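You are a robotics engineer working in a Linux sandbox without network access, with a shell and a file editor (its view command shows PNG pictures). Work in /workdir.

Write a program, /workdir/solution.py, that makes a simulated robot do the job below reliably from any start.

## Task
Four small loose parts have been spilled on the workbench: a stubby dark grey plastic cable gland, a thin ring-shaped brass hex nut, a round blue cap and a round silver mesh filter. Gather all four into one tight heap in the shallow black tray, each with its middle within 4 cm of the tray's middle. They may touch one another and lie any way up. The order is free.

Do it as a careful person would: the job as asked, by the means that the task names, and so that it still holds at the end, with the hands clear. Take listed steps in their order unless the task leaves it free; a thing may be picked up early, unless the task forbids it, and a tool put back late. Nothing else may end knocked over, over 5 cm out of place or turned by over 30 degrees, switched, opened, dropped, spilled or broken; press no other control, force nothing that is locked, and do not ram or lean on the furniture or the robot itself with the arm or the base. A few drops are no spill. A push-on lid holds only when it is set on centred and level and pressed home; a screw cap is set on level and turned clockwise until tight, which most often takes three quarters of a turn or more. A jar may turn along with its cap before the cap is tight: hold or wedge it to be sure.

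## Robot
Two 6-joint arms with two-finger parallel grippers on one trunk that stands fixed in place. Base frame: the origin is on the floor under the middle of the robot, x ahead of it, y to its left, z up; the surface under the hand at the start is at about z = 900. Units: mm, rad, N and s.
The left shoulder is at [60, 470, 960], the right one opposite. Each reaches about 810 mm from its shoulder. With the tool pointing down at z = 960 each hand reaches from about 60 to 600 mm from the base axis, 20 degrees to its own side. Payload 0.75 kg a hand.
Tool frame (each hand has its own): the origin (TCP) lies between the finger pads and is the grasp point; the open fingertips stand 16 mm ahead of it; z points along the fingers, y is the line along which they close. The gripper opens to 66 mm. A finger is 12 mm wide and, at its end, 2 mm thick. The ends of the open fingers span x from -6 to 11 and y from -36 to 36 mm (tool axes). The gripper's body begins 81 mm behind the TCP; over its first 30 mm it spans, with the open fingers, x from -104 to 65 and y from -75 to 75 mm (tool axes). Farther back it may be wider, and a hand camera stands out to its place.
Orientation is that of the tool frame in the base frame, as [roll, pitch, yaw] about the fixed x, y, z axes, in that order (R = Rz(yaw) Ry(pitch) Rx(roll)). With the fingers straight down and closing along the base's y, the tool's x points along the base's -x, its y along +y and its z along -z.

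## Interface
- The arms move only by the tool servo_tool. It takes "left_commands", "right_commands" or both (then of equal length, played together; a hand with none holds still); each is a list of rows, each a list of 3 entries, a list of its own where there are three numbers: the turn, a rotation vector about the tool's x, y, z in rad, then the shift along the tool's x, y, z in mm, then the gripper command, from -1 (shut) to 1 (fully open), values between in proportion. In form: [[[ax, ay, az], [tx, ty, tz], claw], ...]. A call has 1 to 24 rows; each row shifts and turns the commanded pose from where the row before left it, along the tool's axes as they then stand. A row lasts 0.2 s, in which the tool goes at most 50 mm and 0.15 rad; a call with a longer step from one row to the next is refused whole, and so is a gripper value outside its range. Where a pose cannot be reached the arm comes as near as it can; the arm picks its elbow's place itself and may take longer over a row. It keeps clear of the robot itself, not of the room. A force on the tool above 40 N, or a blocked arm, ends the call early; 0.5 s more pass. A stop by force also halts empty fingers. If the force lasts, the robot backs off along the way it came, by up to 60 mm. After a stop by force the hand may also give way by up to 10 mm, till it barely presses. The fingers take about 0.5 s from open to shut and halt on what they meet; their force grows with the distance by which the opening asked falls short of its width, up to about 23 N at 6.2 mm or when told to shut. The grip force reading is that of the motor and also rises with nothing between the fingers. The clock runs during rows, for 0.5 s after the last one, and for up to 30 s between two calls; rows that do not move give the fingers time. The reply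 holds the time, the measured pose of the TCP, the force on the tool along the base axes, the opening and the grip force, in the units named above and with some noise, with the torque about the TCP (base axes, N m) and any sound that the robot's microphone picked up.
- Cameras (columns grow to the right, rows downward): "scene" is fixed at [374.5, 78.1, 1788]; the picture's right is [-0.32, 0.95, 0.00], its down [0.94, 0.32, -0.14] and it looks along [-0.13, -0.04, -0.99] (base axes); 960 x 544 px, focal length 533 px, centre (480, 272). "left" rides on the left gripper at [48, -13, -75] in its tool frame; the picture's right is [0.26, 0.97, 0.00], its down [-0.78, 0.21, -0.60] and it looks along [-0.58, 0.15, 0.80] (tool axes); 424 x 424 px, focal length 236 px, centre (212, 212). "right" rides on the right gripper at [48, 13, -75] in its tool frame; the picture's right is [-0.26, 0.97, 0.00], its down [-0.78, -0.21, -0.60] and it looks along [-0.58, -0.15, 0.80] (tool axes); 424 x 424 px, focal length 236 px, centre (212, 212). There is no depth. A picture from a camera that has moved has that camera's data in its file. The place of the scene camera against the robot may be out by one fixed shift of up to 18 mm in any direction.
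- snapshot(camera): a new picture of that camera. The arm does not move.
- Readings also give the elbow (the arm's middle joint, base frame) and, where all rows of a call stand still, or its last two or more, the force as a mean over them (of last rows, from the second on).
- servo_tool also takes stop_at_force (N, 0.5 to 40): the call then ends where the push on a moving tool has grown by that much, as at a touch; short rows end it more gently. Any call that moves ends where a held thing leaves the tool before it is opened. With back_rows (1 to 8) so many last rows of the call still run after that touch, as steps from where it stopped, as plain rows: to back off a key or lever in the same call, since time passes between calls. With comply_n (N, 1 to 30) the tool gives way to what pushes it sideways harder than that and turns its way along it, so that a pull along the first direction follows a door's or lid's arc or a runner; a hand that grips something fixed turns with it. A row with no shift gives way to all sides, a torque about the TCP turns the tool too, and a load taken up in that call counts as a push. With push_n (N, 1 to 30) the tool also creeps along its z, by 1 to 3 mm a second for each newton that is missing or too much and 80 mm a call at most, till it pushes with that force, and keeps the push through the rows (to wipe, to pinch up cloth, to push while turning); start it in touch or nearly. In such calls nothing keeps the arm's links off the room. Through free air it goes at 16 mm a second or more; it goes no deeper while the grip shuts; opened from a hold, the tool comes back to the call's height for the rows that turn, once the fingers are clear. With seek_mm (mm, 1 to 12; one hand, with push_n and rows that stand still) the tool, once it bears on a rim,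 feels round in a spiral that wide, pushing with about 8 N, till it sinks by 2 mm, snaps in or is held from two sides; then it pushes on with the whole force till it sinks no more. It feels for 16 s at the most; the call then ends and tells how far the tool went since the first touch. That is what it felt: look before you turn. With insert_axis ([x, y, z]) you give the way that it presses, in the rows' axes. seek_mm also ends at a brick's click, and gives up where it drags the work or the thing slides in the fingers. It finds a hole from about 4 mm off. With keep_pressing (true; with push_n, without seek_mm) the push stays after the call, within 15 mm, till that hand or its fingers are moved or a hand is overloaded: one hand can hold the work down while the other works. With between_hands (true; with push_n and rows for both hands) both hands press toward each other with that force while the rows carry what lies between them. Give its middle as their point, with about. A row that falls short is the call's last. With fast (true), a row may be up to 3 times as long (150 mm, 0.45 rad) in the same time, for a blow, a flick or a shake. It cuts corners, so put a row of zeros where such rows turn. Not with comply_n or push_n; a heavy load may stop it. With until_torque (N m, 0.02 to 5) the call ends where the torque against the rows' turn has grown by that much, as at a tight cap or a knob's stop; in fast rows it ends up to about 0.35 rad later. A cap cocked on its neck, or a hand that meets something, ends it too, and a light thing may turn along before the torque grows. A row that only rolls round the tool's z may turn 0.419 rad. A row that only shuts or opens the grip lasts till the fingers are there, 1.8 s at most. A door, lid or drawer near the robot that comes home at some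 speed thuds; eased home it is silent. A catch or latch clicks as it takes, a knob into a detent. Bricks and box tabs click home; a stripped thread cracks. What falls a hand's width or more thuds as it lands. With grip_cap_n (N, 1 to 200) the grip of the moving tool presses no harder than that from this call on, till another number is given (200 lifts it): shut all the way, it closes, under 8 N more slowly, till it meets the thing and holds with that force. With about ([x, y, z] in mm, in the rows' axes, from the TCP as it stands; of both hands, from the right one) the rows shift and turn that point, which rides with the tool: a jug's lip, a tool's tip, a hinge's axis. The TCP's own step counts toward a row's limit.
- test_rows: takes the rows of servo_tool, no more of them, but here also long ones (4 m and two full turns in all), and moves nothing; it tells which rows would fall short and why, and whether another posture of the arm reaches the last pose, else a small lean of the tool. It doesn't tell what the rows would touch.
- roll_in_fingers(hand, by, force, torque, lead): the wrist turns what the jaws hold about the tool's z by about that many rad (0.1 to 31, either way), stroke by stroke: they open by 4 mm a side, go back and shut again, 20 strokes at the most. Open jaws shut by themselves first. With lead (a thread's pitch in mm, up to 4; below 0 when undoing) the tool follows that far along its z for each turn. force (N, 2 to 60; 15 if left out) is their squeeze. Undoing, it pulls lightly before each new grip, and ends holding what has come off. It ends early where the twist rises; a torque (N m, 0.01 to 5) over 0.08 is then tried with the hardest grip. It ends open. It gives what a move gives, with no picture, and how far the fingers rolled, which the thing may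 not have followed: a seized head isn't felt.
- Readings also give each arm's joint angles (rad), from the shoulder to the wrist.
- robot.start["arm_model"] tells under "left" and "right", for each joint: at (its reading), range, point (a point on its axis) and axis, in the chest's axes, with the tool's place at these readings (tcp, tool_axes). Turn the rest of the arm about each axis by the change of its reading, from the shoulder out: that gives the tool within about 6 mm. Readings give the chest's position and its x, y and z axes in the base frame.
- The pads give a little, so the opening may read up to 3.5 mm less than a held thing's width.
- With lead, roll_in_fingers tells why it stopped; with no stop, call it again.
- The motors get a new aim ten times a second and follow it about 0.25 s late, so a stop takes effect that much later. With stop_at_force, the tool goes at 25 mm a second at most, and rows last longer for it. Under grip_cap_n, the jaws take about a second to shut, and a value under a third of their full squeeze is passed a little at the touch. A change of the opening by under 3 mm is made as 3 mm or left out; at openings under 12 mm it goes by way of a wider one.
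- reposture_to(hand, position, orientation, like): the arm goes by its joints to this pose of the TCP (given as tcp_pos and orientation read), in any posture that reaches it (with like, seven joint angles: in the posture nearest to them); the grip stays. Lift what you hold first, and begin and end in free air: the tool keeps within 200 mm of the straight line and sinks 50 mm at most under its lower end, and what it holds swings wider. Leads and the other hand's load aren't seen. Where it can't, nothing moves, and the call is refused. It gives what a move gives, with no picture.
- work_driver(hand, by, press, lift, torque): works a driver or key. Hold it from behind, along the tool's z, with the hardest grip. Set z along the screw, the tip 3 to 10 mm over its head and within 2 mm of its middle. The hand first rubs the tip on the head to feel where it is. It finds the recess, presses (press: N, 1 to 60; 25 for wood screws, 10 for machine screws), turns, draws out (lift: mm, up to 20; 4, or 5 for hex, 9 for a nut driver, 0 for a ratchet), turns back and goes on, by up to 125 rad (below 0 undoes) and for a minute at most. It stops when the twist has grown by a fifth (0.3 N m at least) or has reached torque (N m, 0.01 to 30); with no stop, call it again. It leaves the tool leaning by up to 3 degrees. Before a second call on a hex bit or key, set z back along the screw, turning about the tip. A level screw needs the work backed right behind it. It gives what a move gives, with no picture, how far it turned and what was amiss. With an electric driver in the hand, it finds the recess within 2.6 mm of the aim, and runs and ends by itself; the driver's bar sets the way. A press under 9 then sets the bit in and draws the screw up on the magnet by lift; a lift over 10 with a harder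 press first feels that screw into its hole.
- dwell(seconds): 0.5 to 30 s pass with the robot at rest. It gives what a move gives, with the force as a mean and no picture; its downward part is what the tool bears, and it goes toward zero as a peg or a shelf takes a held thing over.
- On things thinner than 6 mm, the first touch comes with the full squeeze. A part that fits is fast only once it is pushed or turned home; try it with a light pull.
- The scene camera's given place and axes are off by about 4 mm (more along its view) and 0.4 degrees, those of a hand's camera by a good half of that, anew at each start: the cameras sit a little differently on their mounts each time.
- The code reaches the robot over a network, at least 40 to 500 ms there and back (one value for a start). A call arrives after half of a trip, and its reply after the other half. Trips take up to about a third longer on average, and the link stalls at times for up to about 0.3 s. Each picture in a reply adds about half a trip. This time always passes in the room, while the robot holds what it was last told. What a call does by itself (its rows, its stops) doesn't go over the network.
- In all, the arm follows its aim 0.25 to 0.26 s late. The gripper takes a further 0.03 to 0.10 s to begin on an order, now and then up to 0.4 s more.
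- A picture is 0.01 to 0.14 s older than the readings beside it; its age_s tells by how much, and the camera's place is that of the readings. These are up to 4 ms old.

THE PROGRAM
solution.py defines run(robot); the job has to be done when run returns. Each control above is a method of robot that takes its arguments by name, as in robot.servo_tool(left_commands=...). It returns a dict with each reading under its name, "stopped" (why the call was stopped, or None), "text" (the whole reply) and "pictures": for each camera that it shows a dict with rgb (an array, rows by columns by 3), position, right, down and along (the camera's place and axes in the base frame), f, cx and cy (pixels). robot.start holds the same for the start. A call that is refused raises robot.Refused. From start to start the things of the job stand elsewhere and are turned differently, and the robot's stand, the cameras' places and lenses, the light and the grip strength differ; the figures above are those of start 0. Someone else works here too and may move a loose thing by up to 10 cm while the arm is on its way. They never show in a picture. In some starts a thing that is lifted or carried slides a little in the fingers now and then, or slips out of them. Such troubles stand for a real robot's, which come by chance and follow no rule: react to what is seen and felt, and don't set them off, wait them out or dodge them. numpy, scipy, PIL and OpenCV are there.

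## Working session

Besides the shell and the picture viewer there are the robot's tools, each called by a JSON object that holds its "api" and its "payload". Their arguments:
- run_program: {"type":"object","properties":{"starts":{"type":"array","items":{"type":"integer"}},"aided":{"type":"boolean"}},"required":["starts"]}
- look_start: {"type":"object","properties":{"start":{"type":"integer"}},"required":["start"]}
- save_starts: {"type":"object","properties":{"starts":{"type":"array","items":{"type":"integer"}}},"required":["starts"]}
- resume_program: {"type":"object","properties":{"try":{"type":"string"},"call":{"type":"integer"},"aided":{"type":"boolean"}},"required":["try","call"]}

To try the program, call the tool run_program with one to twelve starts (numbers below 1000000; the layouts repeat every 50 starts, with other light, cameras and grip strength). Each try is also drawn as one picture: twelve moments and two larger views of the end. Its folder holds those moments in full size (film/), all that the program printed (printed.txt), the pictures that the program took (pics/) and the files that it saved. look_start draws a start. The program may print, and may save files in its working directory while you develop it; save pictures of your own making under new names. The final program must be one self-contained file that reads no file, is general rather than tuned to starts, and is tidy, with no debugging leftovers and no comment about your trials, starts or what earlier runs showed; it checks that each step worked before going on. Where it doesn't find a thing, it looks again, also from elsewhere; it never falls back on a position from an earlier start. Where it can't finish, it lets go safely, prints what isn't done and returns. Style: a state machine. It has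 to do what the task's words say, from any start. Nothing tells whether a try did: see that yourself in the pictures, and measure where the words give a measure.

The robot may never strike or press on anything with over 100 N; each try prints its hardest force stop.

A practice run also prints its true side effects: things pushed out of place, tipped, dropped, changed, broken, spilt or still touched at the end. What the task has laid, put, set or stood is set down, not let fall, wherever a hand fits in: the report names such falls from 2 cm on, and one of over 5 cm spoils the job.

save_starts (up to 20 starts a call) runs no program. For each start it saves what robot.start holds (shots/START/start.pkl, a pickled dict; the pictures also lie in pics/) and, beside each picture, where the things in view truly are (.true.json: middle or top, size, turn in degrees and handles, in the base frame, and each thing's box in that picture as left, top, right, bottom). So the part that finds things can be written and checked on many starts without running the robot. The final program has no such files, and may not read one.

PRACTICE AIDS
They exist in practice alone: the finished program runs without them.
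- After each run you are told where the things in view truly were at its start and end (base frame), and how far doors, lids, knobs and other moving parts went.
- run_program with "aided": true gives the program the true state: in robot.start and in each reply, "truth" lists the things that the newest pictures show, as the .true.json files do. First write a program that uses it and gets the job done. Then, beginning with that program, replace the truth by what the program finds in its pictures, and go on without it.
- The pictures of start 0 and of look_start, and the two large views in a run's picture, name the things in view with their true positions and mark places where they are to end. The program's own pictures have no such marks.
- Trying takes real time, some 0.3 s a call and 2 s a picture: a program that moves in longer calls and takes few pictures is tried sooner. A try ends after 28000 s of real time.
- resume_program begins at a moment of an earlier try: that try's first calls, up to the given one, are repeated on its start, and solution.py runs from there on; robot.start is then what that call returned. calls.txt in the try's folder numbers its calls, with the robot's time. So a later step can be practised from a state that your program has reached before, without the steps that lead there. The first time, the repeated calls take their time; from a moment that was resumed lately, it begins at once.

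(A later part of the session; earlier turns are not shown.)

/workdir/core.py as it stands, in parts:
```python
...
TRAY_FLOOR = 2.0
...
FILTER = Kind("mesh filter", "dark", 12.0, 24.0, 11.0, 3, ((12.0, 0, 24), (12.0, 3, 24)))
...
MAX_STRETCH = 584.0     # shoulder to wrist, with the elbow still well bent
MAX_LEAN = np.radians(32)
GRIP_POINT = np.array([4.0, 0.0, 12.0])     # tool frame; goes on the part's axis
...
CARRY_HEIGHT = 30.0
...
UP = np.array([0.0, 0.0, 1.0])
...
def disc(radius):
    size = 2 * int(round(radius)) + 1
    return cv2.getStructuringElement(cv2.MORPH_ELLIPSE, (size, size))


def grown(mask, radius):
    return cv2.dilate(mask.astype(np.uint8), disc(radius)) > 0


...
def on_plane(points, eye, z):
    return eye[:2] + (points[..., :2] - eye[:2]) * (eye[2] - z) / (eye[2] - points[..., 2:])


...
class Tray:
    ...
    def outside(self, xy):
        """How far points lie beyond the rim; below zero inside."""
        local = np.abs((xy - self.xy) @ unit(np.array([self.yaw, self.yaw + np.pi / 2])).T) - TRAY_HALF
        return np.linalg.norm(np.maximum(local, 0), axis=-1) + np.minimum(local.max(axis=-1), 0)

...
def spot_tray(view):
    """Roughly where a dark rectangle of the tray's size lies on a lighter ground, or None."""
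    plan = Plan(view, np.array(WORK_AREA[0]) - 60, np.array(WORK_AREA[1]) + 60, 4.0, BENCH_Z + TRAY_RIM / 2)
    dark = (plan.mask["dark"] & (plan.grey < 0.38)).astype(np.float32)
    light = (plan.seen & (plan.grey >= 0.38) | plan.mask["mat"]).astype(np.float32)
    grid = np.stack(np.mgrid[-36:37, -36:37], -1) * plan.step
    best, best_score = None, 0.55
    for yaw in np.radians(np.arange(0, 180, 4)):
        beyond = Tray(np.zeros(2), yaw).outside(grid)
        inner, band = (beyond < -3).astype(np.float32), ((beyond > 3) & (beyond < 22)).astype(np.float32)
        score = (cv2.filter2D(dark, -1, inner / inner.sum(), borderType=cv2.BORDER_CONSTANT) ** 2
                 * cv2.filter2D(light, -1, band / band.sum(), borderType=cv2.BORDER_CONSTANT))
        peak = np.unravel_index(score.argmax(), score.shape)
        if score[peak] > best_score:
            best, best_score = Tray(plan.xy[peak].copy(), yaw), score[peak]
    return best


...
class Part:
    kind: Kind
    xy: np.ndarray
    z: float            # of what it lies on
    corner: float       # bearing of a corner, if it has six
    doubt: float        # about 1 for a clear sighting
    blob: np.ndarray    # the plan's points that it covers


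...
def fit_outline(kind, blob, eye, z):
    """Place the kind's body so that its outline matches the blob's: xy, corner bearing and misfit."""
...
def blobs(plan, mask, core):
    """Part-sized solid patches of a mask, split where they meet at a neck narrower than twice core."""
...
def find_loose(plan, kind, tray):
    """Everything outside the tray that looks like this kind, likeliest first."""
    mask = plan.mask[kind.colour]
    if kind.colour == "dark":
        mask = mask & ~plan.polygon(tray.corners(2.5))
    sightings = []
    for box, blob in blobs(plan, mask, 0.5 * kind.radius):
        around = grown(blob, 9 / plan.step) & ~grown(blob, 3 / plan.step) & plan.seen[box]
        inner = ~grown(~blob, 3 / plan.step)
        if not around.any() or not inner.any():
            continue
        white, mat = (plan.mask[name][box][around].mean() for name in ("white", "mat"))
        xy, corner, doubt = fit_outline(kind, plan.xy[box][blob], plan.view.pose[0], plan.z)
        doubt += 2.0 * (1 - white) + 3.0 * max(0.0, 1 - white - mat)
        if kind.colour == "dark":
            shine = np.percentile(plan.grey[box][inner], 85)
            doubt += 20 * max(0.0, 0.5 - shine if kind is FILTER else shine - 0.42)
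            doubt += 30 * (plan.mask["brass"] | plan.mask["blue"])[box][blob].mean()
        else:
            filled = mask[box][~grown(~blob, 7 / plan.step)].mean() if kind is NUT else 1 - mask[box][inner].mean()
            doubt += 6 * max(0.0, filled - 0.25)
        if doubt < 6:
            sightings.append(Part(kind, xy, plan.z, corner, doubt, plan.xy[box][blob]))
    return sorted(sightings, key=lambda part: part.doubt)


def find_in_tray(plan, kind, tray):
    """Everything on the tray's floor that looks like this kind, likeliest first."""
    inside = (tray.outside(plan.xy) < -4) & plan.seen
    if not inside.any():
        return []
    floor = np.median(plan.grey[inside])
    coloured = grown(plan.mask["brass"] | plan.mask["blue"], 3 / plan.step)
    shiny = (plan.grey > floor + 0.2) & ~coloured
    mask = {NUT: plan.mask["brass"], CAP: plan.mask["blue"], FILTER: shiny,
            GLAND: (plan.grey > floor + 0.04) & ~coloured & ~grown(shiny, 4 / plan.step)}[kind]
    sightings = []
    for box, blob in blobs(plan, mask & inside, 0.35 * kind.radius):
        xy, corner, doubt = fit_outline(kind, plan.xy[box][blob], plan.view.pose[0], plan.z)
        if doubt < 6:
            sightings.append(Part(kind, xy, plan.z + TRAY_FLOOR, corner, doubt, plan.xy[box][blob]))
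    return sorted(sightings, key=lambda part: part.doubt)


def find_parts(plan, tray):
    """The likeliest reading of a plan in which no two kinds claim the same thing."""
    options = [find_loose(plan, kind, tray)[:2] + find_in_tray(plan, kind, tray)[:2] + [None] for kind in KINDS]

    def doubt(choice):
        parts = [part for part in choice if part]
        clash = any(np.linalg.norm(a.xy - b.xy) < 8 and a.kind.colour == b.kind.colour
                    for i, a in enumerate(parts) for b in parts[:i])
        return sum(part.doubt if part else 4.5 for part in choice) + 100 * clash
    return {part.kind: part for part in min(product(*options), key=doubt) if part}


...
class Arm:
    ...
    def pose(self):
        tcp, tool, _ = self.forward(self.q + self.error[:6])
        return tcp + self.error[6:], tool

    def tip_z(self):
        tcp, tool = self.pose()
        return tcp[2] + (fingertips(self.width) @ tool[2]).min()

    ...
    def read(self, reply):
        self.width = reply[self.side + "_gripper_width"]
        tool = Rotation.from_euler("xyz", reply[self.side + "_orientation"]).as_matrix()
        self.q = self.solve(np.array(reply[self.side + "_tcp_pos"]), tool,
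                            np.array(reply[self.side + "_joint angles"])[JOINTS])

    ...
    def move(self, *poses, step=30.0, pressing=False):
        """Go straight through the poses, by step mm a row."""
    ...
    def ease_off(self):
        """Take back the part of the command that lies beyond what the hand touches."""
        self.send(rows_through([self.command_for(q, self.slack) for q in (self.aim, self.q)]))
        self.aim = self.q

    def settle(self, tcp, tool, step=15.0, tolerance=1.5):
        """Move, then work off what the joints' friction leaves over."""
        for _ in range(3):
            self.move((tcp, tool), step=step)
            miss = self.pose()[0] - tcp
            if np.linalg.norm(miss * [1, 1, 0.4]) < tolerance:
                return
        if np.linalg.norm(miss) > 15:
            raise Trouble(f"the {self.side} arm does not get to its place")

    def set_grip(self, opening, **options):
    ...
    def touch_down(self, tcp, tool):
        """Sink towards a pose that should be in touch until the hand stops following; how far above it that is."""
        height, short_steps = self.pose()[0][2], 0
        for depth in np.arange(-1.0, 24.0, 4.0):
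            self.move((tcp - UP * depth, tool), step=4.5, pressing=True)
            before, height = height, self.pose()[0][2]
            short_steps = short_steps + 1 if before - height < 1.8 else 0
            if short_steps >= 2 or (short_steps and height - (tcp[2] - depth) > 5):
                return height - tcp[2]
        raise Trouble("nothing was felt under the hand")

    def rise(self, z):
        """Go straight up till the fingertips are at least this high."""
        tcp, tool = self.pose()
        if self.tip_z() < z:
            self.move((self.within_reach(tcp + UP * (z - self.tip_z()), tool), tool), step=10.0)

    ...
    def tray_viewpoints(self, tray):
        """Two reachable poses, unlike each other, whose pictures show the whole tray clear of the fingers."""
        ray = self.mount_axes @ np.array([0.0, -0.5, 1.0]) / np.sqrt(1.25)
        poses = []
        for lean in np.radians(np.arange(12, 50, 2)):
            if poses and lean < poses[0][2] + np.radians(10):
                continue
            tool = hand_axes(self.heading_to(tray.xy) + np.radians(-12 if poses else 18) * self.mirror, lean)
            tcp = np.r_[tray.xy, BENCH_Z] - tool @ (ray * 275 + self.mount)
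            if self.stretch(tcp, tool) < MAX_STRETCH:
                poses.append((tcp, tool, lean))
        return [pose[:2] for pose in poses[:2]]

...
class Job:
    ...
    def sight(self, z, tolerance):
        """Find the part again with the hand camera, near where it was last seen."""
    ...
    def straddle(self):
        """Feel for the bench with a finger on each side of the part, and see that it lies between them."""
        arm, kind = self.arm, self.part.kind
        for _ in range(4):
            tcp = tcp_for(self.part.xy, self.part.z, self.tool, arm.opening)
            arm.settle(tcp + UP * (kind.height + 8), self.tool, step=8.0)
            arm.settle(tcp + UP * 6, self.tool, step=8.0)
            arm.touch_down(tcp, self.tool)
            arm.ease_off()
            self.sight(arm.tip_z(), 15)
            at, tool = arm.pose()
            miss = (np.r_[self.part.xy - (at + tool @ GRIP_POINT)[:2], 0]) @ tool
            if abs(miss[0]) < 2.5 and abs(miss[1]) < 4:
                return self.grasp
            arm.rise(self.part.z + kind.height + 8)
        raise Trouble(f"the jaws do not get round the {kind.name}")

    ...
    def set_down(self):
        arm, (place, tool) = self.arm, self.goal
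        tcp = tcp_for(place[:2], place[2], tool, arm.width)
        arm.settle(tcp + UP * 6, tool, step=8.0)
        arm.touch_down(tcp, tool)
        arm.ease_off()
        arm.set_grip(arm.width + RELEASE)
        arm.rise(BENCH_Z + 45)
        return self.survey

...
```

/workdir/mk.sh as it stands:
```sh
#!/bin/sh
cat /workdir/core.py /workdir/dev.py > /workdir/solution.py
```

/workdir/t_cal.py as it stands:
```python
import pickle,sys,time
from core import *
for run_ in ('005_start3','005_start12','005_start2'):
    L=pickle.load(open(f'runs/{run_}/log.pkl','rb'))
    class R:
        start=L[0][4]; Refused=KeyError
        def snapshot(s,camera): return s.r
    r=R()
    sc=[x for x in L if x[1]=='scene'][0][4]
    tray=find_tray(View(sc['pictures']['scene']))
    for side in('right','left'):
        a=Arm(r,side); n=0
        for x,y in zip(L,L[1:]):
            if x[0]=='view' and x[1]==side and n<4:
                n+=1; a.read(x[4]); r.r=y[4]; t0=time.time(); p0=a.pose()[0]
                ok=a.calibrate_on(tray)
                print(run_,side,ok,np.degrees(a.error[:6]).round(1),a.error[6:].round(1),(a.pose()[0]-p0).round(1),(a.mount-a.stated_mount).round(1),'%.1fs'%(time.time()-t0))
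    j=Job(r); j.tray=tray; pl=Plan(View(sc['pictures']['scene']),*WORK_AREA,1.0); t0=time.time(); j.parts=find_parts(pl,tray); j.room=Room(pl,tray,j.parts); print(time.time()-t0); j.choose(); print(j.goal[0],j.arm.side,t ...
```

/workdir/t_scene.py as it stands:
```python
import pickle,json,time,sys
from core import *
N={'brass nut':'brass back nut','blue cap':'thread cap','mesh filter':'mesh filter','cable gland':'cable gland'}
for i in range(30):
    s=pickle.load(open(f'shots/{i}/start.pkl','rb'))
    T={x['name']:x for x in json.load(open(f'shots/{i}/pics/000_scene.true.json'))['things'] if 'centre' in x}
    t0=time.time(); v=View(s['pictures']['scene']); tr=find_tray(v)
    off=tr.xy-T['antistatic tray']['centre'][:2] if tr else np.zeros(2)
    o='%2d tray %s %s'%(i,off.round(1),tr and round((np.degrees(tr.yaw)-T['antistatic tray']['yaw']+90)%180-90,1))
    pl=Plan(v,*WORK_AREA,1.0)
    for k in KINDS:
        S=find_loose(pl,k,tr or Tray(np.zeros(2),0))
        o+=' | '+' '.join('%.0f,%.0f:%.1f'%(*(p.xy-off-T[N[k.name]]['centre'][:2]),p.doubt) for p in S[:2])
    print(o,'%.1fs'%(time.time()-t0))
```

View /workdir/pics/m.png

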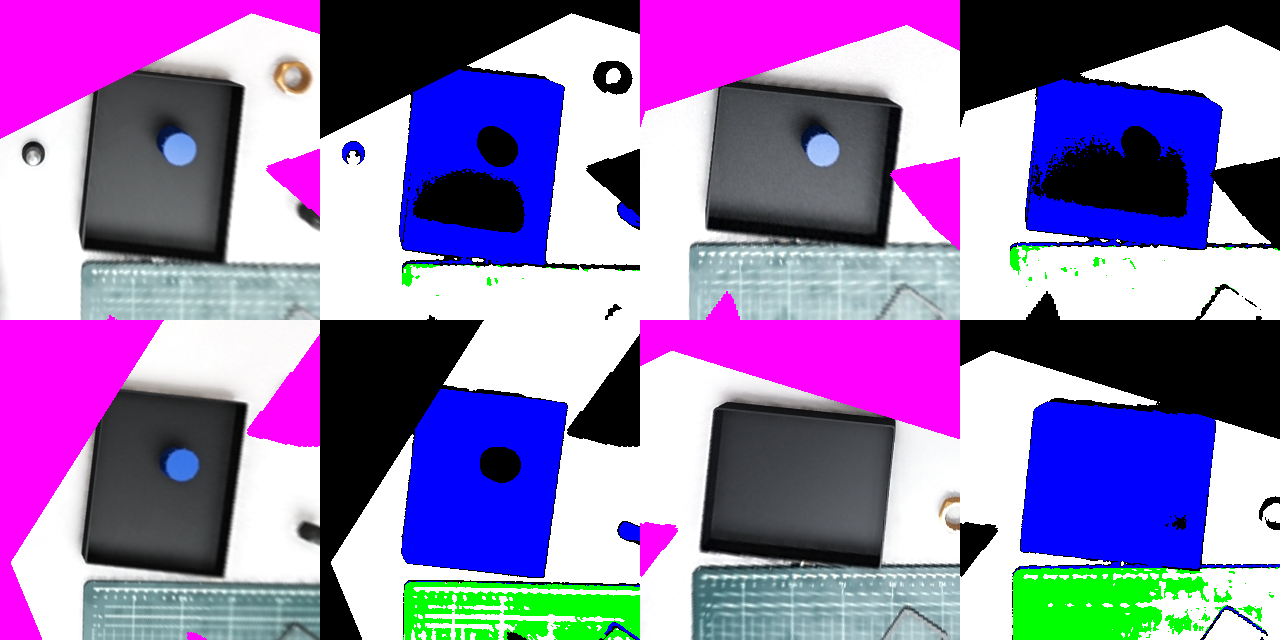

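```bash
cd /workdir; python - <<'EOF'
s=open('core.py').read()
def rep(a,b,n=1):
    global s
    assert s.count(a)>=1,a
    s=s.replace(a,b)
rep("""    dark = (plan.mask["dark"] & (plan.grey < 0.38)).astype(np.float32)
    light = (plan.seen & (plan.grey >= 0.38) | plan.mask["mat"]).astype(np.float32)
""","""    dark = plan.mask["dark"] & ~plan.mask["mat"]

    def share(mask, window):
        return cv2.filter2D(mask.astype(np.float32), -1, window / window.sum(), borderType=cv2.BORDER_CONSTANT)
""")
rep("""        inner, band = (beyond < -3).astype(np.float32), ((beyond > 3) & (beyond < 22)).astype(np.float32)
        score = (cv2.filter2D(dark, -1, inner / inner.sum(), borderType=cv2.BORDER_CONSTANT) ** 2
                 * cv2.filter2D(light, -1, band / band.sum(), borderType=cv2.BORDER_CONSTANT))
""","""        inner, band = beyond < -3, (beyond > 3) & (beyond < 22)
        score = share(dark, inner) * (share(plan.seen & ~dark, band) / np.maximum(share(plan.seen, band), 0.6)) ** 2
""")
rep("np.array([0.0, -0.5, 1.0]) / np.sqrt(1.25)","np.array([0.0, -0.4, 0.92])")
i=s.index("def find_in_tray"); j=s.index("def find_parts")
s=s[:i]+'''def find_in_tray(plan, kind, tray):
    """Everything in the tray that looks like this kind, likeliest first."""
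    inside, eye, floor_z = (tray.outside(plan.xy) < -2) & plan.seen, plan.view.pose[0], plan.z + TRAY_FLOOR
    sightings = []
    if kind.colour != "dark":
        for box, blob in blobs(plan, plan.mask[kind.colour] & inside, 0.5 * kind.radius):
            xy, corner, doubt = fit_outline(kind, plan.xy[box][blob], eye, plan.z)
            sightings.append(Part(kind, xy, floor_z, corner, doubt))
    elif inside.any():
        free = inside & ~grown(plan.mask["brass"] | plan.mask["blue"], 3 / plan.step) & ~grown(~inside, 4 / plan.step)
        grey = np.where(free, plan.grey, np.median(plan.grey[inside]))
        floor = cv2.medianBlur(np.uint8(np.clip(grey, 0, 1) * 255), 2 * int(20 / plan.step) + 1) / 255
        lift = np.where(free, grey - floor, 0)
        spots = cv2.GaussianBlur(lift, (0, 0), 4 / plan.step)
        for index in np.argwhere((spots > 0.025) & (spots == cv2.dilate(spots, disc(12 / plan.step)))):
            xy = plan.xy[tuple(index)]
            near = np.linalg.norm(plan.xy - xy, axis=2) < 7
            shine = np.percentile(grey[near], 90)
            if kind is FILTER:
                doubt = 1 + 12 * max(0.0, 0.65 - shine)
            else:
                doubt = 1 + 12 * max(0.0, shine - 0.5) + 60 * max(0.0, 0.06 - spots[tuple(index)])
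            xy = on_plane(np.r_[xy, plan.z], eye, floor_z + 0.7 * kind.height)
            sightings.append(Part(kind, xy, floor_z, 0.0, doubt))
    return sorted(sightings, key=lambda part: part.doubt)


'''+s[j:]
rep("    blob: np.ndarray    # the plan's points that it covers\n","")
rep("Part(kind, xy, plan.z, corner, doubt, plan.xy[box][blob])","Part(kind, xy, plan.z, corner, doubt)")
rep('''        """Move, then work off what the joints' friction leaves over."""
        for _ in range(3):
            self.move((tcp, tool), step=step)
            miss = self.pose()[0] - tcp
            if np.linalg.norm(miss * [1, 1, 0.4]) < tolerance:
                return
''','''        """Move, then work off what the joints' friction leaves over."""
        goal = tcp
        for _ in range(3):
            self.move((goal, tool), step=step)
            miss = self.pose()[0] - tcp
            if np.linalg.norm(miss[:2]) < tolerance and abs(miss[2]) < 5:
                return
            goal = tcp + UP * np.clip(miss[2], 0, 3)
''')
rep("for depth in np.arange(-1.0, 24.0, 4.0):","for depth in np.arange(-4.0, 24.0, 4.0):")
rep("""            arm.settle(tcp + UP * (kind.height + 8), self.tool, step=8.0)
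            arm.settle(tcp + UP * 6, self.tool, step=8.0)
""","""            if np.linalg.norm((arm.pose()[0] - tcp)[:2]) > 3:
                arm.settle(tcp + UP * CARRY_HEIGHT, self.tool, step=8.0)
            arm.settle(tcp + UP * 11, self.tool, step=8.0, tolerance=2.0)
""")
rep("self.sight(arm.tip_z(), 15)","self.sight(arm.tip_z() - 2, 15)")
rep("abs(miss[0]) < 2.5 and abs(miss[1]) < 4","abs(miss[0]) < 3.5 and abs(miss[1]) < 5")
rep("""        arm.settle(tcp + UP * 6, tool, step=8.0)
        arm.touch_down(tcp, tool)
        arm.ease_off()
""","""        arm.settle(tcp + UP * 12, tool, step=8.0, tolerance=2.0)
        arm.touch_down(tcp, tool)
        arm.rise(arm.tip_z() + 1.5)
""")
rep("MAX_LEAN = np.radians(32)","MAX_LEAN = np.radians(40)")
open('core.py','w').write(s)
EOF
python t_scene.py | cut -c1-40 | paste - - - ; python t_cal.py | cut -c1-60; ./mk.sh
```

```text
 0 tray [-4.3 -2.9] 0.2 | -3,-0:1.1 | -1	 1 tray [7.  1.2] 0.0 | -1,-1:0.7 | -0,-	 2 tray [-7.   6.6] 0.3 | -1,0:0.7 | 0,-
 3 tray [-2.8 -2.6] -0.2 | -0,-2:0.9 | 0	 4 tray [-6.5 -4.6] 0.1 |  | 1,-8:0.7 -1	 5 tray [ 1.8 -1.2] -0.4 | -3,-5:0.7 | -
 6 tray [  4.  -10.4] 0.5 | -2,-3:1.2 | 	 7 tray [-8.8  1.2] 0.3 | -2,-5:0.6 | -1	 8 tray [ 1.2 -1. ] -0.4 | -2,-0:0.9 | -
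 9 tray [-3.3  6.5] 0.3 |  | -1,-4:0.4 1	10 tray [-1.8  1.9] 0.6 | 0,-2:0.9 | -1,	11 tray [7.3 5.5] 0.4 | 0,-1:0.6 | 0,-1:
12 tray [-8.6  2.2] 0.0 | -1,-5:0.8 | 3,	13 tray [-5.5 -3.4] -0.2 | -1,1:0.7 | -2	14 tray [  1.1 -11.9] -0.2 | -1,-3:0.9 |
15 tray [  4.7 -11.7] -0.2 | -2,-4:2.7 |	16 tray [-8.1 11.6] 0.4 | 1,-3:0.7 | 2,-	17 tray [2.2 1.9] 0.2 | 0,-2:0.6 | 2,-2:
18 tray [6.  7.7] 0.0 | -0,-1:1.7 | 0,-1	19 tray [ 9.2 -1. ] 0.1 |  | 0,-3:0.7 26	20 tray [-2.8  3.5] 0.5 | -1,-1:0.5 | -0
21 tray [-0.3 -5.8] 0.1 | -2,-3:0.8 | -2	22 tray [ 3.1 -7.7] -0.4 | -0,-1:1.2 | -	23 tray [-7.5 -5.2] 0.0 | -1,-1:0.6 | -0
24 tray [-7.8 -7.8] -0.1 | -1,-0:0.5 | 1	25 tray [  4.8 -11. ] -0.5 | -2,-2:0.6 |	26 tray [0. 0.] None | -4,-12:0.9 | -4,-
27 tray [-6.5  1.9] -0.2 | 0,-2:0.8 | -1	28 tray [ -7.5 -10.4] 0.0 | -1,-2:0.5 | 	29 tray [-6.2  0.2] 0.0 | -3,-1:0.6 | -2
005_start3 right True [ 0.2 -0.4 -0.2 -1.1 -0.3  2.9] [-8.5 
005_start3 right True [-0.  -0.1 -0.4 -1.1 -0.4  2.7] [-10.5
005_start3 right True [ 0.1 -0.2 -0.1 -1.1 -0.4  2.9] [-9.2 
005_start3 right False [ 0.1 -0.2 -0.1 -1.1 -0.4  2.9] [-9.2
005_start3 left True [-0.3 -0.1  0.2  0.4  1.7  0.7] [ 1.6 -
005_start3 left True [-0.2 -0.1 -0.1  0.4  2.4  0.9] [ 1.2 -
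005_start3 left True [-1.2 -0.  -0.4  0.6  2.6  0. ] [-5.6 -
005_start3 left True [-1.2  0.  -0.6  0.5  2.8 -0. ] [-6.7 -
0.6292309761047363
[408.86317002  15.89354664 902.        ] right 1.30043077468
005_start12 right True [ 1.  -0.2 -0.2 -2.6 -0.4  1.7] [-12.
005_start12 right True [ 1.1 -0.1 -0.3 -2.6 -0.3  1.9] [-11.
005_start12 right True [ 0.9 -0.5  0.2 -2.6 -0.5  1.7] [-12.
005_start12 right False [ 0.9 -0.5  0.2 -2.6 -0.5  1.7] [-12
005_start12 left True [ 0.  -0.2  0.  -0.3  0.   4.5] [-11.2
005_start12 left True [ 0.2 -0.3 -0.1 -0.4  0.2  4.8] [-10.4
005_start12 left True [-0.  -0.1 -0.5 -0.4  0.1  4.4] [-13.1
005_start12 left True [-0.2 -0.6  0.4 -0.4 -0.1  4.2] [-13.1
0.6099667549133301
[337.69193551  44.05482755 902.        ] right 1.14186811447
005_start2 right True [ 1.9 -0.  -0.3 -5.5 -1.2  0.7] [-14. 
005_start2 right True [ 1.4  0.2 -0.6 -5.3 -1.2  0.3] [-17.4
005_start2 right True [ 1.3 -0.3  0.4 -5.3 -1.6  0.2] [-17.8
005_start2 right False [ 1.3 -0.3  0.4 -5.3 -1.6  0.2] [-17.
005_start2 left True [ 0.9 -0.5 -0.1 -1.1 -0.4 -2. ] [-11.  
005_start2 left True [-0.2 -0.5  0.3 -1.  -0.9 -3.1] [-17.9 
005_start2 left True [ 1.3 -0.1  0.1 -1.  -1.3 -1.7] [-6.5 1
005_start2 left True [ 0.6  0.2  0.1 -0.9 -1.6 -2.3] [-12.4 
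0.4805903434753418
[407.82836272  10.1090626  902.        ] right 0.86149024963
```

{"api": "run_program", "payload": {"starts": [2,3,4,5,6,7,11,17], "aided": true}}

```text
start 2: the program ran to its end; ended at 230 s after 116 calls; force stops 0; side effects: none; picture: runs/007_start2/film.png
truly, at the start (base frame, mm): brass back nut middle [455.0, 149.0, 903.0], turned -37.0 degrees; antistatic tray top [433.0, -15.0, 902.0], turned -87.0 degrees; cable gland middle [301.0, 97.0, 910.0], turned -168.0 degrees; thread cap middle [316.0, -31.0, 905.0], turned -26.0 degrees; mesh filter middle [462.0, -171.0, 905.0], turned 132.0 degrees; antistatic tray middle [433.0, -15.0, 906.0], turned -87.0 degrees; display lens middle [628.0, 112.0, 904.0], turned 145.0 degrees; flash button middle [577.0, -293.0, 943.0], slid to -0.0 (shut 0.0, open 2.0); programmer lid middle [650.0, -250.0, 959.0], turned to -0.0 degrees (shut 0.0, open 105.0); board programmer middle [635.0, -250.0, 927.0], turned -90.0 degrees
truly, at the end (base frame, mm): brass back nut middle [425.0, -41.0, 905.0], turned -30.0 degrees; antistatic tray top [434.0, -15.0, 902.0], turned -87.0 degrees; cable gland middle [458.0, 1.0, 912.0], turned -168.0 degrees; thread cap middle [419.0, -2.0, 908.0], turned -32.0 degrees; mesh filter middle [461.0, -30.0, 907.0], turned 144.0 degrees; bench scale tare button middle [569.0, -735.0, 919.0], slid to -0.0 (shut 0.0, open 2.0); top stock drawer middle [499.0, -770.0, 779.0], slid to 0.0 (shut 0.0, open 475.0); bench scale middle [655.0, -680.0, 909.0], turned -90.0 degrees
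truly, parts that move: flash button slides from 0 (shut) to 2 (open) mm: -0 at the start, -0 to -0 on the way, -0 at the end; programmer lid turns from 0 (shut) to 105 (open) degrees: -0 at the start, -0 to -0 on the way, -0 at the end; hand pump plunger slides from 0 (shut) to 35 (open) mm: -0 at the start, -0 to -0 on the way, -0 at the end; right double base unit door turns from 0 (shut) to 108 (open) degrees: 0 at the start, 0 to 0 on the way, 0 at the end; red vent tap turns from 0 (shut) to 90 (open) degrees: 90 at the start, 90 to 90 on the way, 90 at the end; meter power button slides from 0 (shut) to 1 (open) mm: -0 at the start, -0 to -0 on the way, -0 at the end; brass union nut turns from 0 (shut) to 360 (open) degrees: -0 at the start, -0 to -0 on the way, -0 at the end; bench scale tare button slides from 0 (shut) to 2 (open) mm: -0 at the start, -0 to -0 on the way, -0 at the end
All four parts are in the heap.

start 3: the program ran to its end; ended at 210 s after 118 calls; force stops 0; side effects: none; picture: runs/007_start3/film.png
truly, at the start (base frame, mm): brass back nut middle [387.0, 160.0, 903.0], turned -80.0 degrees; antistatic tray top [430.0, 0.0, 902.0], turned -90.0 degrees; cable gland middle [321.0, 21.0, 910.0], turned -178.0 degrees; thread cap middle [421.0, -126.0, 905.0], turned 157.0 degrees; mesh filter middle [471.0, -206.0, 905.0], turned -73.0 degrees; antistatic tray middle [430.0, 0.0, 906.0], turned -90.0 degrees; flash button middle [577.0, -293.0, 943.0], slid to -0.0 (shut 0.0, open 2.0); programmer lid middle [649.0, -250.0, 959.0], turned to -0.0 degrees (shut 0.0, open 105.0); board programmer middle [635.0, -250.0, 927.0], turned -90.0 degrees; display lens middle [628.0, 112.0, 904.0], turned 145.0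 degrees; hand pump plunger middle [666.0, -410.0, 1022.0], slid to -0.0 (shut 0.0, open 35.0)
truly, at the end (base frame, mm): brass back nut middle [415.0, -19.0, 905.0], turned -89.0 degrees; antistatic tray top [431.0, 0.0, 902.0], turned -90.0 degrees; cable gland middle [447.0, 19.0, 912.0], turned 177.0 degrees; thread cap middle [417.0, 23.0, 907.0], turned 133.0 degrees; mesh filter middle [455.0, -15.0, 907.0], turned -51.0 degrees; bench scale tare button middle [569.0, -735.0, 919.0], slid to -0.0 (shut 0.0, open 2.0); top stock drawer middle [499.0, -770.0, 779.0], slid to 0.0 (shut 0.0, open 475.0); bench scale middle [655.0, -680.0, 909.0], turned -90.0 degrees; air proof tester middle [630.0, -450.0, 942.0], turned -90.0 degrees
truly, parts that move: flash button slides from 0 (shut) to 2 (open) mm: -0 at the start, -0 to -0 on the way, -0 at the end; programmer lid turns from 0 (shut) to 105 (open) degrees: -0 at the start, -0 to -0 on the way, -0 at the end; hand pump plunger slides from 0 (shut) to 35 (open) mm: -0 at the start, -0 to -0 on the way, -0 at the end; right double base unit door turns from 0 (shut) to 108 (open) degrees: 0 at the start, 0 to 0 on the way, 0 at the end; red vent tap turns from 0 (shut) to 90 (open) degrees: 90 at the start, 90 to 90 on the way, 90 at the end; brass union nut turns from 0 (shut) to 360 (open) degrees: -0 at the start, -0 to -0 on the way, -0 at the end; bench scale tare button slides from 0 (shut) to 2 (open) mm: -0 at the start, -0 to -0 on the way, -0 at the end; top stock drawer slides from 0 (shut) to 475 (open) mm: 0 at the start, 0 to 0 on the way, 0 at the end
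All four parts are in the heap.

start 4: the program ran to its end; ended at 285 s after 175 calls; force stops 0; side effects: none; picture: runs/007_start4/film.png
truly, at the start (base frame, mm): brass back nut middle [429.0, 375.0, 903.0], turned 27.0 degrees; antistatic tray top [357.0, 206.0, 902.0], turned 78.0 degrees; cable gland middle [311.0, 360.0, 910.0], turned 1.0 degrees; thread cap middle [311.0, -76.0, 905.0], turned 73.0 degrees; mesh filter middle [327.0, -172.0, 905.0], turned -15.0 degrees; antistatic tray middle [357.0, 206.0, 906.0], turned 78.0 degrees; display lens middle [628.0, 212.0, 904.0], turned 145.0 degrees; white probe lead middle [694.0, 336.0, 905.0]; flash button middle [577.0, -193.0, 943.0], slid to -0.0 (shut 0.0, open 2.0); grey printed turbine body middle [731.0, 293.0, 921.0], turned 97.0 degrees; circuit board middle [721.0, 225.0, 906.0], turned 0.0 degrees; brass check valve middle [705.0, 500.0, 925.0], turned 96.0 degrees; printed meter cover middle [665.0, 573.0, 928.0], turned 2.0 degrees; programmer lid middle [650.0, -150.0, 959.0], turned to -0.0 degrees (shut 0.0, open 105.0); board programmer middle [635.0, -150.0, 927.0], turned -90.0 degrees; four-pin plug middle [767.0, 152.0, 905.0], turned 20.0 degrees
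truly, at the end (base frame, mm): brass back nut middle [346.0, 182.0, 905.0], turned -42.0 degrees; antistatic tray top [360.0, 204.0, 902.0], turned 78.0 degrees; cable gland middle [381.0, 224.0, 912.0], turned -4.0 degrees; thread cap middle [337.0, 215.0, 907.0], turned 101.0 degrees; mesh filter middle [382.0, 187.0, 907.0], turned 49.0 degrees; bench scale tare button middle [569.0, -635.0, 919.0], slid to -0.0 (shut 0.0, open 2.0); top stock drawer middle [499.0, -670.0, 779.0], slid to 0.0 (shut 0.0, open 475.0); measuring jug middle [640.0, -850.0, 977.0], turned -90.0 degrees; bench scale middle [655.0, -580.0, 909.0], turned -90.0 degrees; printed meter cover middle [665.0, 573.0, 928.0], turned 2.0 degrees
truly, parts that move: flash button slides from 0 (shut) to 2 (open) mm: -0 at the start, -0 to -0 on the way, -0 at the end; programmer lid turns from 0 (shut) to 105 (open) degrees: -0 at the start, -0 to -0 on the way, -0 at the end; blue rig tap lever turns from 0 (shut) to 90 (open) degrees: 0 at the start, 0 to 0 on the way, 0 at the end; hand pump plunger slides from 0 (shut) to 35 (open) mm: -0 at the start, -0 to -0 on the way, -0 at the end; red vent tap turns from 0 (shut) to 90 (open) degrees: 90 at the start, 90 to 90 on the way, 90 at the end; right double base unit door turns from 0 (shut) to 108 (open) degrees: 0 at the start, 0 to 0 on the way, 0 at the end; left double base unit door turns from 0 (shut) to 108 (open) degrees: 0 at the start, 0 to 0 on the way, 0 at the end; bench scale tare button slides from 0 (shut) to 2 (open) mm: -0 at the start, -0 to -0 on the way, -0 at the end
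Trouble: the cable gland is not where it was seen
All four parts are in the heap.

start 5: the program ran to its end; ended at 194 s after 112 calls; force stops 0; side effects: none; picture: runs/007_start5/film.png
truly, at the start (base frame, mm): brass back nut middle [407.0, 284.0, 903.0], turned 34.0 degrees; antistatic tray top [477.0, 96.0, 902.0], turned 2.0 degrees; cable gland middle [473.0, 258.0, 910.0], turned 50.0 degrees; thread cap middle [372.0, -116.0, 905.0], turned 170.0 degrees; mesh filter middle [431.0, -87.0, 905.0], turned 166.0 degrees; antistatic tray middle [477.0, 96.0, 906.0], turned 2.0 degrees; display lens middle [678.0, 162.0, 904.0], turned 145.0 degrees; flash button middle [627.0, -243.0, 943.0], slid to -0.0 (shut 0.0, open 2.0); white probe lead middle [744.0, 286.0, 905.0]
truly, at the end (base frame, mm): brass back nut middle [464.0, 72.0, 905.0], turned -5.0 degrees; antistatic tray top [480.0, 93.0, 902.0], turned 2.0 degrees; cable gland middle [498.0, 113.0, 912.0], turned 47.0 degrees; thread cap middle [456.0, 113.0, 907.0], turned -172.0 degrees; mesh filter middle [498.0, 78.0, 907.0], turned 178.0 degrees; bench scale tare button middle [619.0, -685.0, 919.0], slid to -0.0 (shut 0.0, open 2.0); top stock drawer middle [549.0, -720.0, 779.0], slid to 0.0 (shut 0.0, open 475.0)
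truly, parts that move: flash button slides from 0 (shut) to 2 (open) mm: -0 at the start, -0 to -0 on the way, -0 at the end; bench scale tare button slides from 0 (shut) to 2 (open) mm: -0 at the start, -0 to -0 on the way, -0 at the end; top stock drawer slides from 0 (shut) to 475 (open) mm: 0 at the start, 0 to 0 on the way, 0 at the end; programmer lid turns from 0 (shut) to 105 (open) degrees: -0 at the start, -0 to -0 on the way, -0 at the end; hand pump plunger slides from 0 (shut) to 35 (open) mm: -0 at the start, -0 to -0 on the way, -0 at the end; right double base unit door turns from 0 (shut) to 108 (open) degrees: 0 at the start, 0 to 0 on the way, 0 at the end; red vent tap turns from 0 (shut) to 90 (open) degrees: 90 at the start, 90 to 90 on the way, 90 at the end
All four parts are in the heap.

start 6: the program ran to its end; ended at 440 s after 178 calls; force stops 0; side effects: none; picture: runs/007_start6/film.png
truly, at the start (base frame, mm): brass back nut middle [420.0, 205.0, 903.0], turned -89.0 degrees; antistatic tray top [471.0, -70.0, 902.0], turned -90.0 degrees; cable gland middle [381.0, 163.0, 910.0], turned -18.0 degrees; thread cap middle [353.0, -181.0, 905.0], turned -48.0 degrees; mesh filter middle [406.0, -208.0, 905.0], turned -50.0 degrees; antistatic tray middle [471.0, -70.0, 906.0], turned -90.0 degrees; flash button middle [577.0, -343.0, 943.0], slid to -0.0 (shut 0.0, open 2.0); programmer lid middle [649.0, -300.0, 959.0], turned to -0.0 degrees (shut 0.0, open 105.0); board programmer middle [635.0, -300.0, 927.0], turned -90.0 degrees; display lens middle [628.0, 62.0, 904.0], turned 145.0 degrees
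truly, at the end (base frame, mm): brass back nut middle [450.0, -1.0, 905.0], turned -93.0 degrees; antistatic tray top [472.0, -70.0, 902.0], turned -90.0 degrees; cable gland middle [496.0, -56.0, 913.0], turned -8.0 degrees; thread cap middle [460.0, -48.0, 907.0], turned -53.0 degrees; mesh filter middle [494.0, -77.0, 907.0], turned -43.0 degrees; bench scale tare button middle [569.0, -785.0, 919.0], slid to -0.0 (shut 0.0, open 2.0); red vent tap middle [622.0, -542.0, 953.0], turned to 90.0 degrees (shut 0.0, open 90.0); top stock drawer middle [499.0, -820.0, 779.0], slid to 0.0 (shut 0.0, open 475.0); air proof tester middle [630.0, -500.0, 942.0], turned -90.0 degrees; bench scale middle [655.0, -730.0, 909.0], turned -90.0 degrees; brass port plug middle [666.0, -534.0, 960.0], turned -90.0 degrees; hand pump plunger middle [666.0, -460.0, 1022.0], slid to -0.0 (shut 0.0, open 35.0)
truly, parts that move: flash button slides from 0 (shut) to 2 (open) mm: -0 at the start, -0 to -0 on the way, -0 at the end; programmer lid turns from 0 (shut) to 105 (open) degrees: -0 at the start, -0 to -0 on the way, -0 at the end; red vent tap turns from 0 (shut) to 90 (open) degrees: 90 at the start, 90 to 90 on the way, 90 at the end; hand pump plunger slides from 0 (shut) to 35 (open) mm: -0 at the start, -0 to -0 on the way, -0 at the end; right double base unit door turns from 0 (shut) to 108 (open) degrees: 0 at the start, 0 to 0 on the way, 0 at the end; bench scale tare button slides from 0 (shut) to 2 (open) mm: -0 at the start, -0 to -0 on the way, -0 at the end; top stock drawer slides from 0 (shut) to 475 (open) mm: 0 at the start, 0 to 0 on the way, 0 at the end
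Trouble: stopped in row 14 (left hand): the held thing left the tool; the commanded pose is now the measured one
Trouble: the brass nut is not where it was seen
Trouble: the cable gland is not where it was seen
Trouble: the brass nut is not where it was seen
Trouble: the cable gland is not where it was seen
Trouble: the brass nut is not where it was seen
Trouble: the cable gland is not where it was seen
Trouble: the brass nut is not where it was seen
Trouble: the cable gland is not where it was seen
Trouble: the brass nut is not where it was seen
Trouble: the cable gland is not where it was seen
Not seen in the heap: brass nut

start 7: the program ran to its end; ended at 219 s after 116 calls; force stops 0; side effects: none; picture: runs/007_start7/film.png
truly, at the start (base frame, mm): brass back nut middle [506.0, 170.0, 903.0], turned 75.0 degrees; antistatic tray top [401.0, 13.0, 902.0], turned 137.0 degrees; cable gland middle [341.0, 194.0, 910.0], turned 91.0 degrees; thread cap middle [308.0, -250.0, 905.0], turned 11.0 degrees; mesh filter middle [338.0, -301.0, 905.0], turned -45.0 degrees; antistatic tray middle [401.0, 13.0, 906.0], turned 137.0 degrees; failed resin print middle [577.0, 864.0, 917.0], turned -65.0 degrees; flash button middle [577.0, -343.0, 943.0], slid to -0.0 (shut 0.0, open 2.0); programmer lid middle [649.0, -300.0, 959.0], turned to -0.0 degrees (shut 0.0, open 105.0); board programmer middle [635.0, -300.0, 927.0], turned -90.0 degrees; back nuts drawer middle [618.0, 1000.0, 1027.0], slid to 0.0 (shut 0.0, open 105.0); spacers drawer middle [618.0, 1000.0, 973.0], slid to 0.0 (shut 0.0, open 105.0); display lens middle [628.0, 62.0, 904.0], turned 145.0 degrees; printed meter cover middle [665.0, 423.0, 928.0], turned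 2.0 degrees; spare drawer middle [618.0, 1000.0, 919.0], slid to 0.0 (shut 0.0, open 105.0)
truly, at the end (base frame, mm): brass back nut middle [384.0, -7.0, 905.0], turned 39.0 degrees; antistatic tray top [402.0, 12.0, 902.0], turned 137.0 degrees; cable gland middle [419.0, 29.0, 912.0], turned 108.0 degrees; thread cap middle [385.0, 31.0, 907.0], turned 23.0 degrees; mesh filter middle [422.0, -6.0, 908.0], turned -27.0 degrees; bench scale tare button middle [569.0, -785.0, 919.0], slid to -0.0 (shut 0.0, open 2.0); red vent tap middle [622.0, -542.0, 953.0], turned to 90.0 degrees (shut 0.0, open 90.0); top stock drawer middle [499.0, -820.0, 779.0], slid to 0.0 (shut 0.0, open 475.0); bench scale middle [655.0, -730.0, 909.0], turned -90.0 degrees; air proof tester middle [630.0, -500.0, 942.0], turned -90.0 degrees; brass port plug middle [666.0, -534.0, 960.0], turned -90.0 degrees
truly, parts that move: flash button slides from 0 (shut) to 2 (open) mm: -0 at the start, -0 to -0 on the way, -0 at the end; programmer lid turns from 0 (shut) to 105 (open) degrees: -0 at the start, -0 to -0 on the way, -0 at the end; back nuts drawer slides from 0 (shut) to 105 (open) mm: 0 at the start, 0 to 0 on the way, 0 at the end; spacers drawer slides from 0 (shut) to 105 (open) mm: 0 at the start, 0 to 0 on the way, 0 at the end; spare drawer slides from 0 (shut) to 105 (open) mm: 0 at the start, 0 to 0 on the way, 0 at the end; red vent tap turns from 0 (shut) to 90 (open) degrees: 90 at the start, 90 to 90 on the way, 90 at the end; meter power button slides from 0 (shut) to 1 (open) mm: -0 at the start, -0 to -0 on the way, -0 at the end; bench scale tare button slides from 0 (shut) to 2 (open) mm: -0 at the start, -0 to -0 on the way, -0 at the end
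All four parts are in the heap.

start 11: the program ran to its end; ended at 232 s after 138 calls; force stops 0; side effects: none; picture: runs/007_start11/film.png
truly, at the start (base frame, mm): brass back nut middle [436.0, 285.0, 903.0], turned -104.0 degrees; antistatic tray top [445.0, 128.0, 902.0], turned -177.0 degrees; cable gland middle [333.0, 291.0, 910.0], turned -14.0 degrees; thread cap middle [417.0, -47.0, 905.0], turned -145.0 degrees; mesh filter middle [365.0, -34.0, 905.0], turned -110.0 degrees; antistatic tray middle [445.0, 128.0, 906.0], turned -177.0 degrees; flash button middle [577.0, -193.0, 943.0], slid to -0.0 (shut 0.0, open 2.0); programmer lid middle [649.0, -150.0, 959.0], turned to -0.0 degrees (shut 0.0, open 105.0); board programmer middle [635.0, -150.0, 927.0], turned -90.0 degrees; display lens middle [628.0, 212.0, 904.0], turned 145.0 degrees
truly, at the end (base frame, mm): brass back nut middle [434.0, 103.0, 905.0], turned -117.0 degrees; antistatic tray top [449.0, 124.0, 902.0], turned -177.0 degrees; cable gland middle [466.0, 147.0, 912.0], turned -18.0 degrees; thread cap middle [429.0, 140.0, 907.0], turned -166.0 degrees; mesh filter middle [468.0, 110.0, 907.0], turned -97.0 degrees; bench scale tare button middle [569.0, -635.0, 919.0], slid to -0.0 (shut 0.0, open 2.0); top stock drawer middle [499.0, -670.0, 779.0], slid to 0.0 (shut 0.0, open 475.0); measuring jug middle [640.0, -850.0, 977.0], turned -90.0 degrees; bench scale middle [655.0, -580.0, 909.0], turned -90.0 degrees
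truly, parts that move: flash button slides from 0 (shut) to 2 (open) mm: -0 at the start, -0 to -0 on the way, -0 at the end; programmer lid turns from 0 (shut) to 105 (open) degrees: -0 at the start, -0 to -0 on the way, -0 at the end; blue rig tap lever turns from 0 (shut) to 90 (open) degrees: 0 at the start, 0 to 0 on the way, 0 at the end; hand pump plunger slides from 0 (shut) to 35 (open) mm: -0 at the start, -0 to -0 on the way, -0 at the end; red vent tap turns from 0 (shut) to 90 (open) degrees: 90 at the start, 90 to 90 on the way, 90 at the end; right double base unit door turns from 0 (shut) to 108 (open) degrees: 0 at the start, 0 to 0 on the way, 0 at the end; ribbed union nut turns from 0 (shut) to 360 (open) degrees: 0 at the start, 0 to 0 on the way, 0 at the end; bench scale tare button slides from 0 (shut) to 2 (open) mm: -0 at the start, -0 to -0 on the way, -0 at the end
All four parts are in the heap.

start 17: the program ran to its end; ended at 198 s after 120 calls; force stops 0; side effects: none; picture: runs/007_start17/film.png
truly, at the start (base frame, mm): brass back nut middle [498.0, 249.0, 903.0], turned -78.0 degrees; antistatic tray top [422.0, 27.0, 902.0], turned -90.0 degrees; cable gland middle [419.0, 198.0, 910.0], turned -172.0 degrees; thread cap middle [309.0, -101.0, 905.0], turned 176.0 degrees; mesh filter middle [343.0, -194.0, 905.0], turned 128.0 degrees; antistatic tray middle [422.0, 27.0, 906.0], turned -90.0 degrees; flash button middle [577.0, -243.0, 943.0], slid to -0.0 (shut 0.0, open 2.0); failed resin print middle [577.0, 964.0, 917.0], turned -65.0 degrees; programmer lid middle [650.0, -200.0, 959.0], turned to -0.0 degrees (shut 0.0, open 105.0); board programmer middle [635.0, -200.0, 927.0],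 turned -90.0 degrees; printed meter cover middle [665.0, 523.0, 928.0], turned 2.0 degrees
truly, at the end (base frame, mm): brass back nut middle [410.0, 5.0, 905.0], turned -108.0 degrees; antistatic tray top [422.0, 27.0, 902.0], turned -90.0 degrees; cable gland middle [443.0, 42.0, 912.0], turned 166.0 degrees; thread cap middle [414.0, 45.0, 908.0], turned 173.0 degrees; mesh filter middle [445.0, 12.0, 907.0], turned 134.0 degrees; bench scale tare button middle [569.0, -685.0, 919.0], slid to -0.0 (shut 0.0, open 2.0); top stock drawer middle [499.0, -720.0, 779.0], slid to 0.0 (shut 0.0, open 475.0); bench scale middle [655.0, -630.0, 909.0], turned -90.0 degrees; measuring jug middle [640.0, -900.0, 977.0], turned -90.0 degrees; red vent tap middle [622.0, -442.0, 953.0], turned to 90.0 degrees (shut 0.0, open 90.0)
truly, parts that move: flash button slides from 0 (shut) to 2 (open) mm: -0 at the start, -0 to -0 on the way, -0 at the end; programmer lid turns from 0 (shut) to 105 (open) degrees: -0 at the start, -0 to -0 on the way, -0 at the end; bench scale tare button slides from 0 (shut) to 2 (open) mm: -0 at the start, -0 to -0 on the way, -0 at the end; red vent tap turns from 0 (shut) to 90 (open) degrees: 90 at the start, 90 to 90 on the way, 90 at the end; hand pump plunger slides from 0 (shut) to 35 (open) mm: -0 at the start, -0 to -0 on the way, -0 at the end; top stock drawer slides from 0 (shut) to 475 (open) mm: 0 at the start, 0 to 0 on the way, 0 at the end
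All four parts are in the heap.
```

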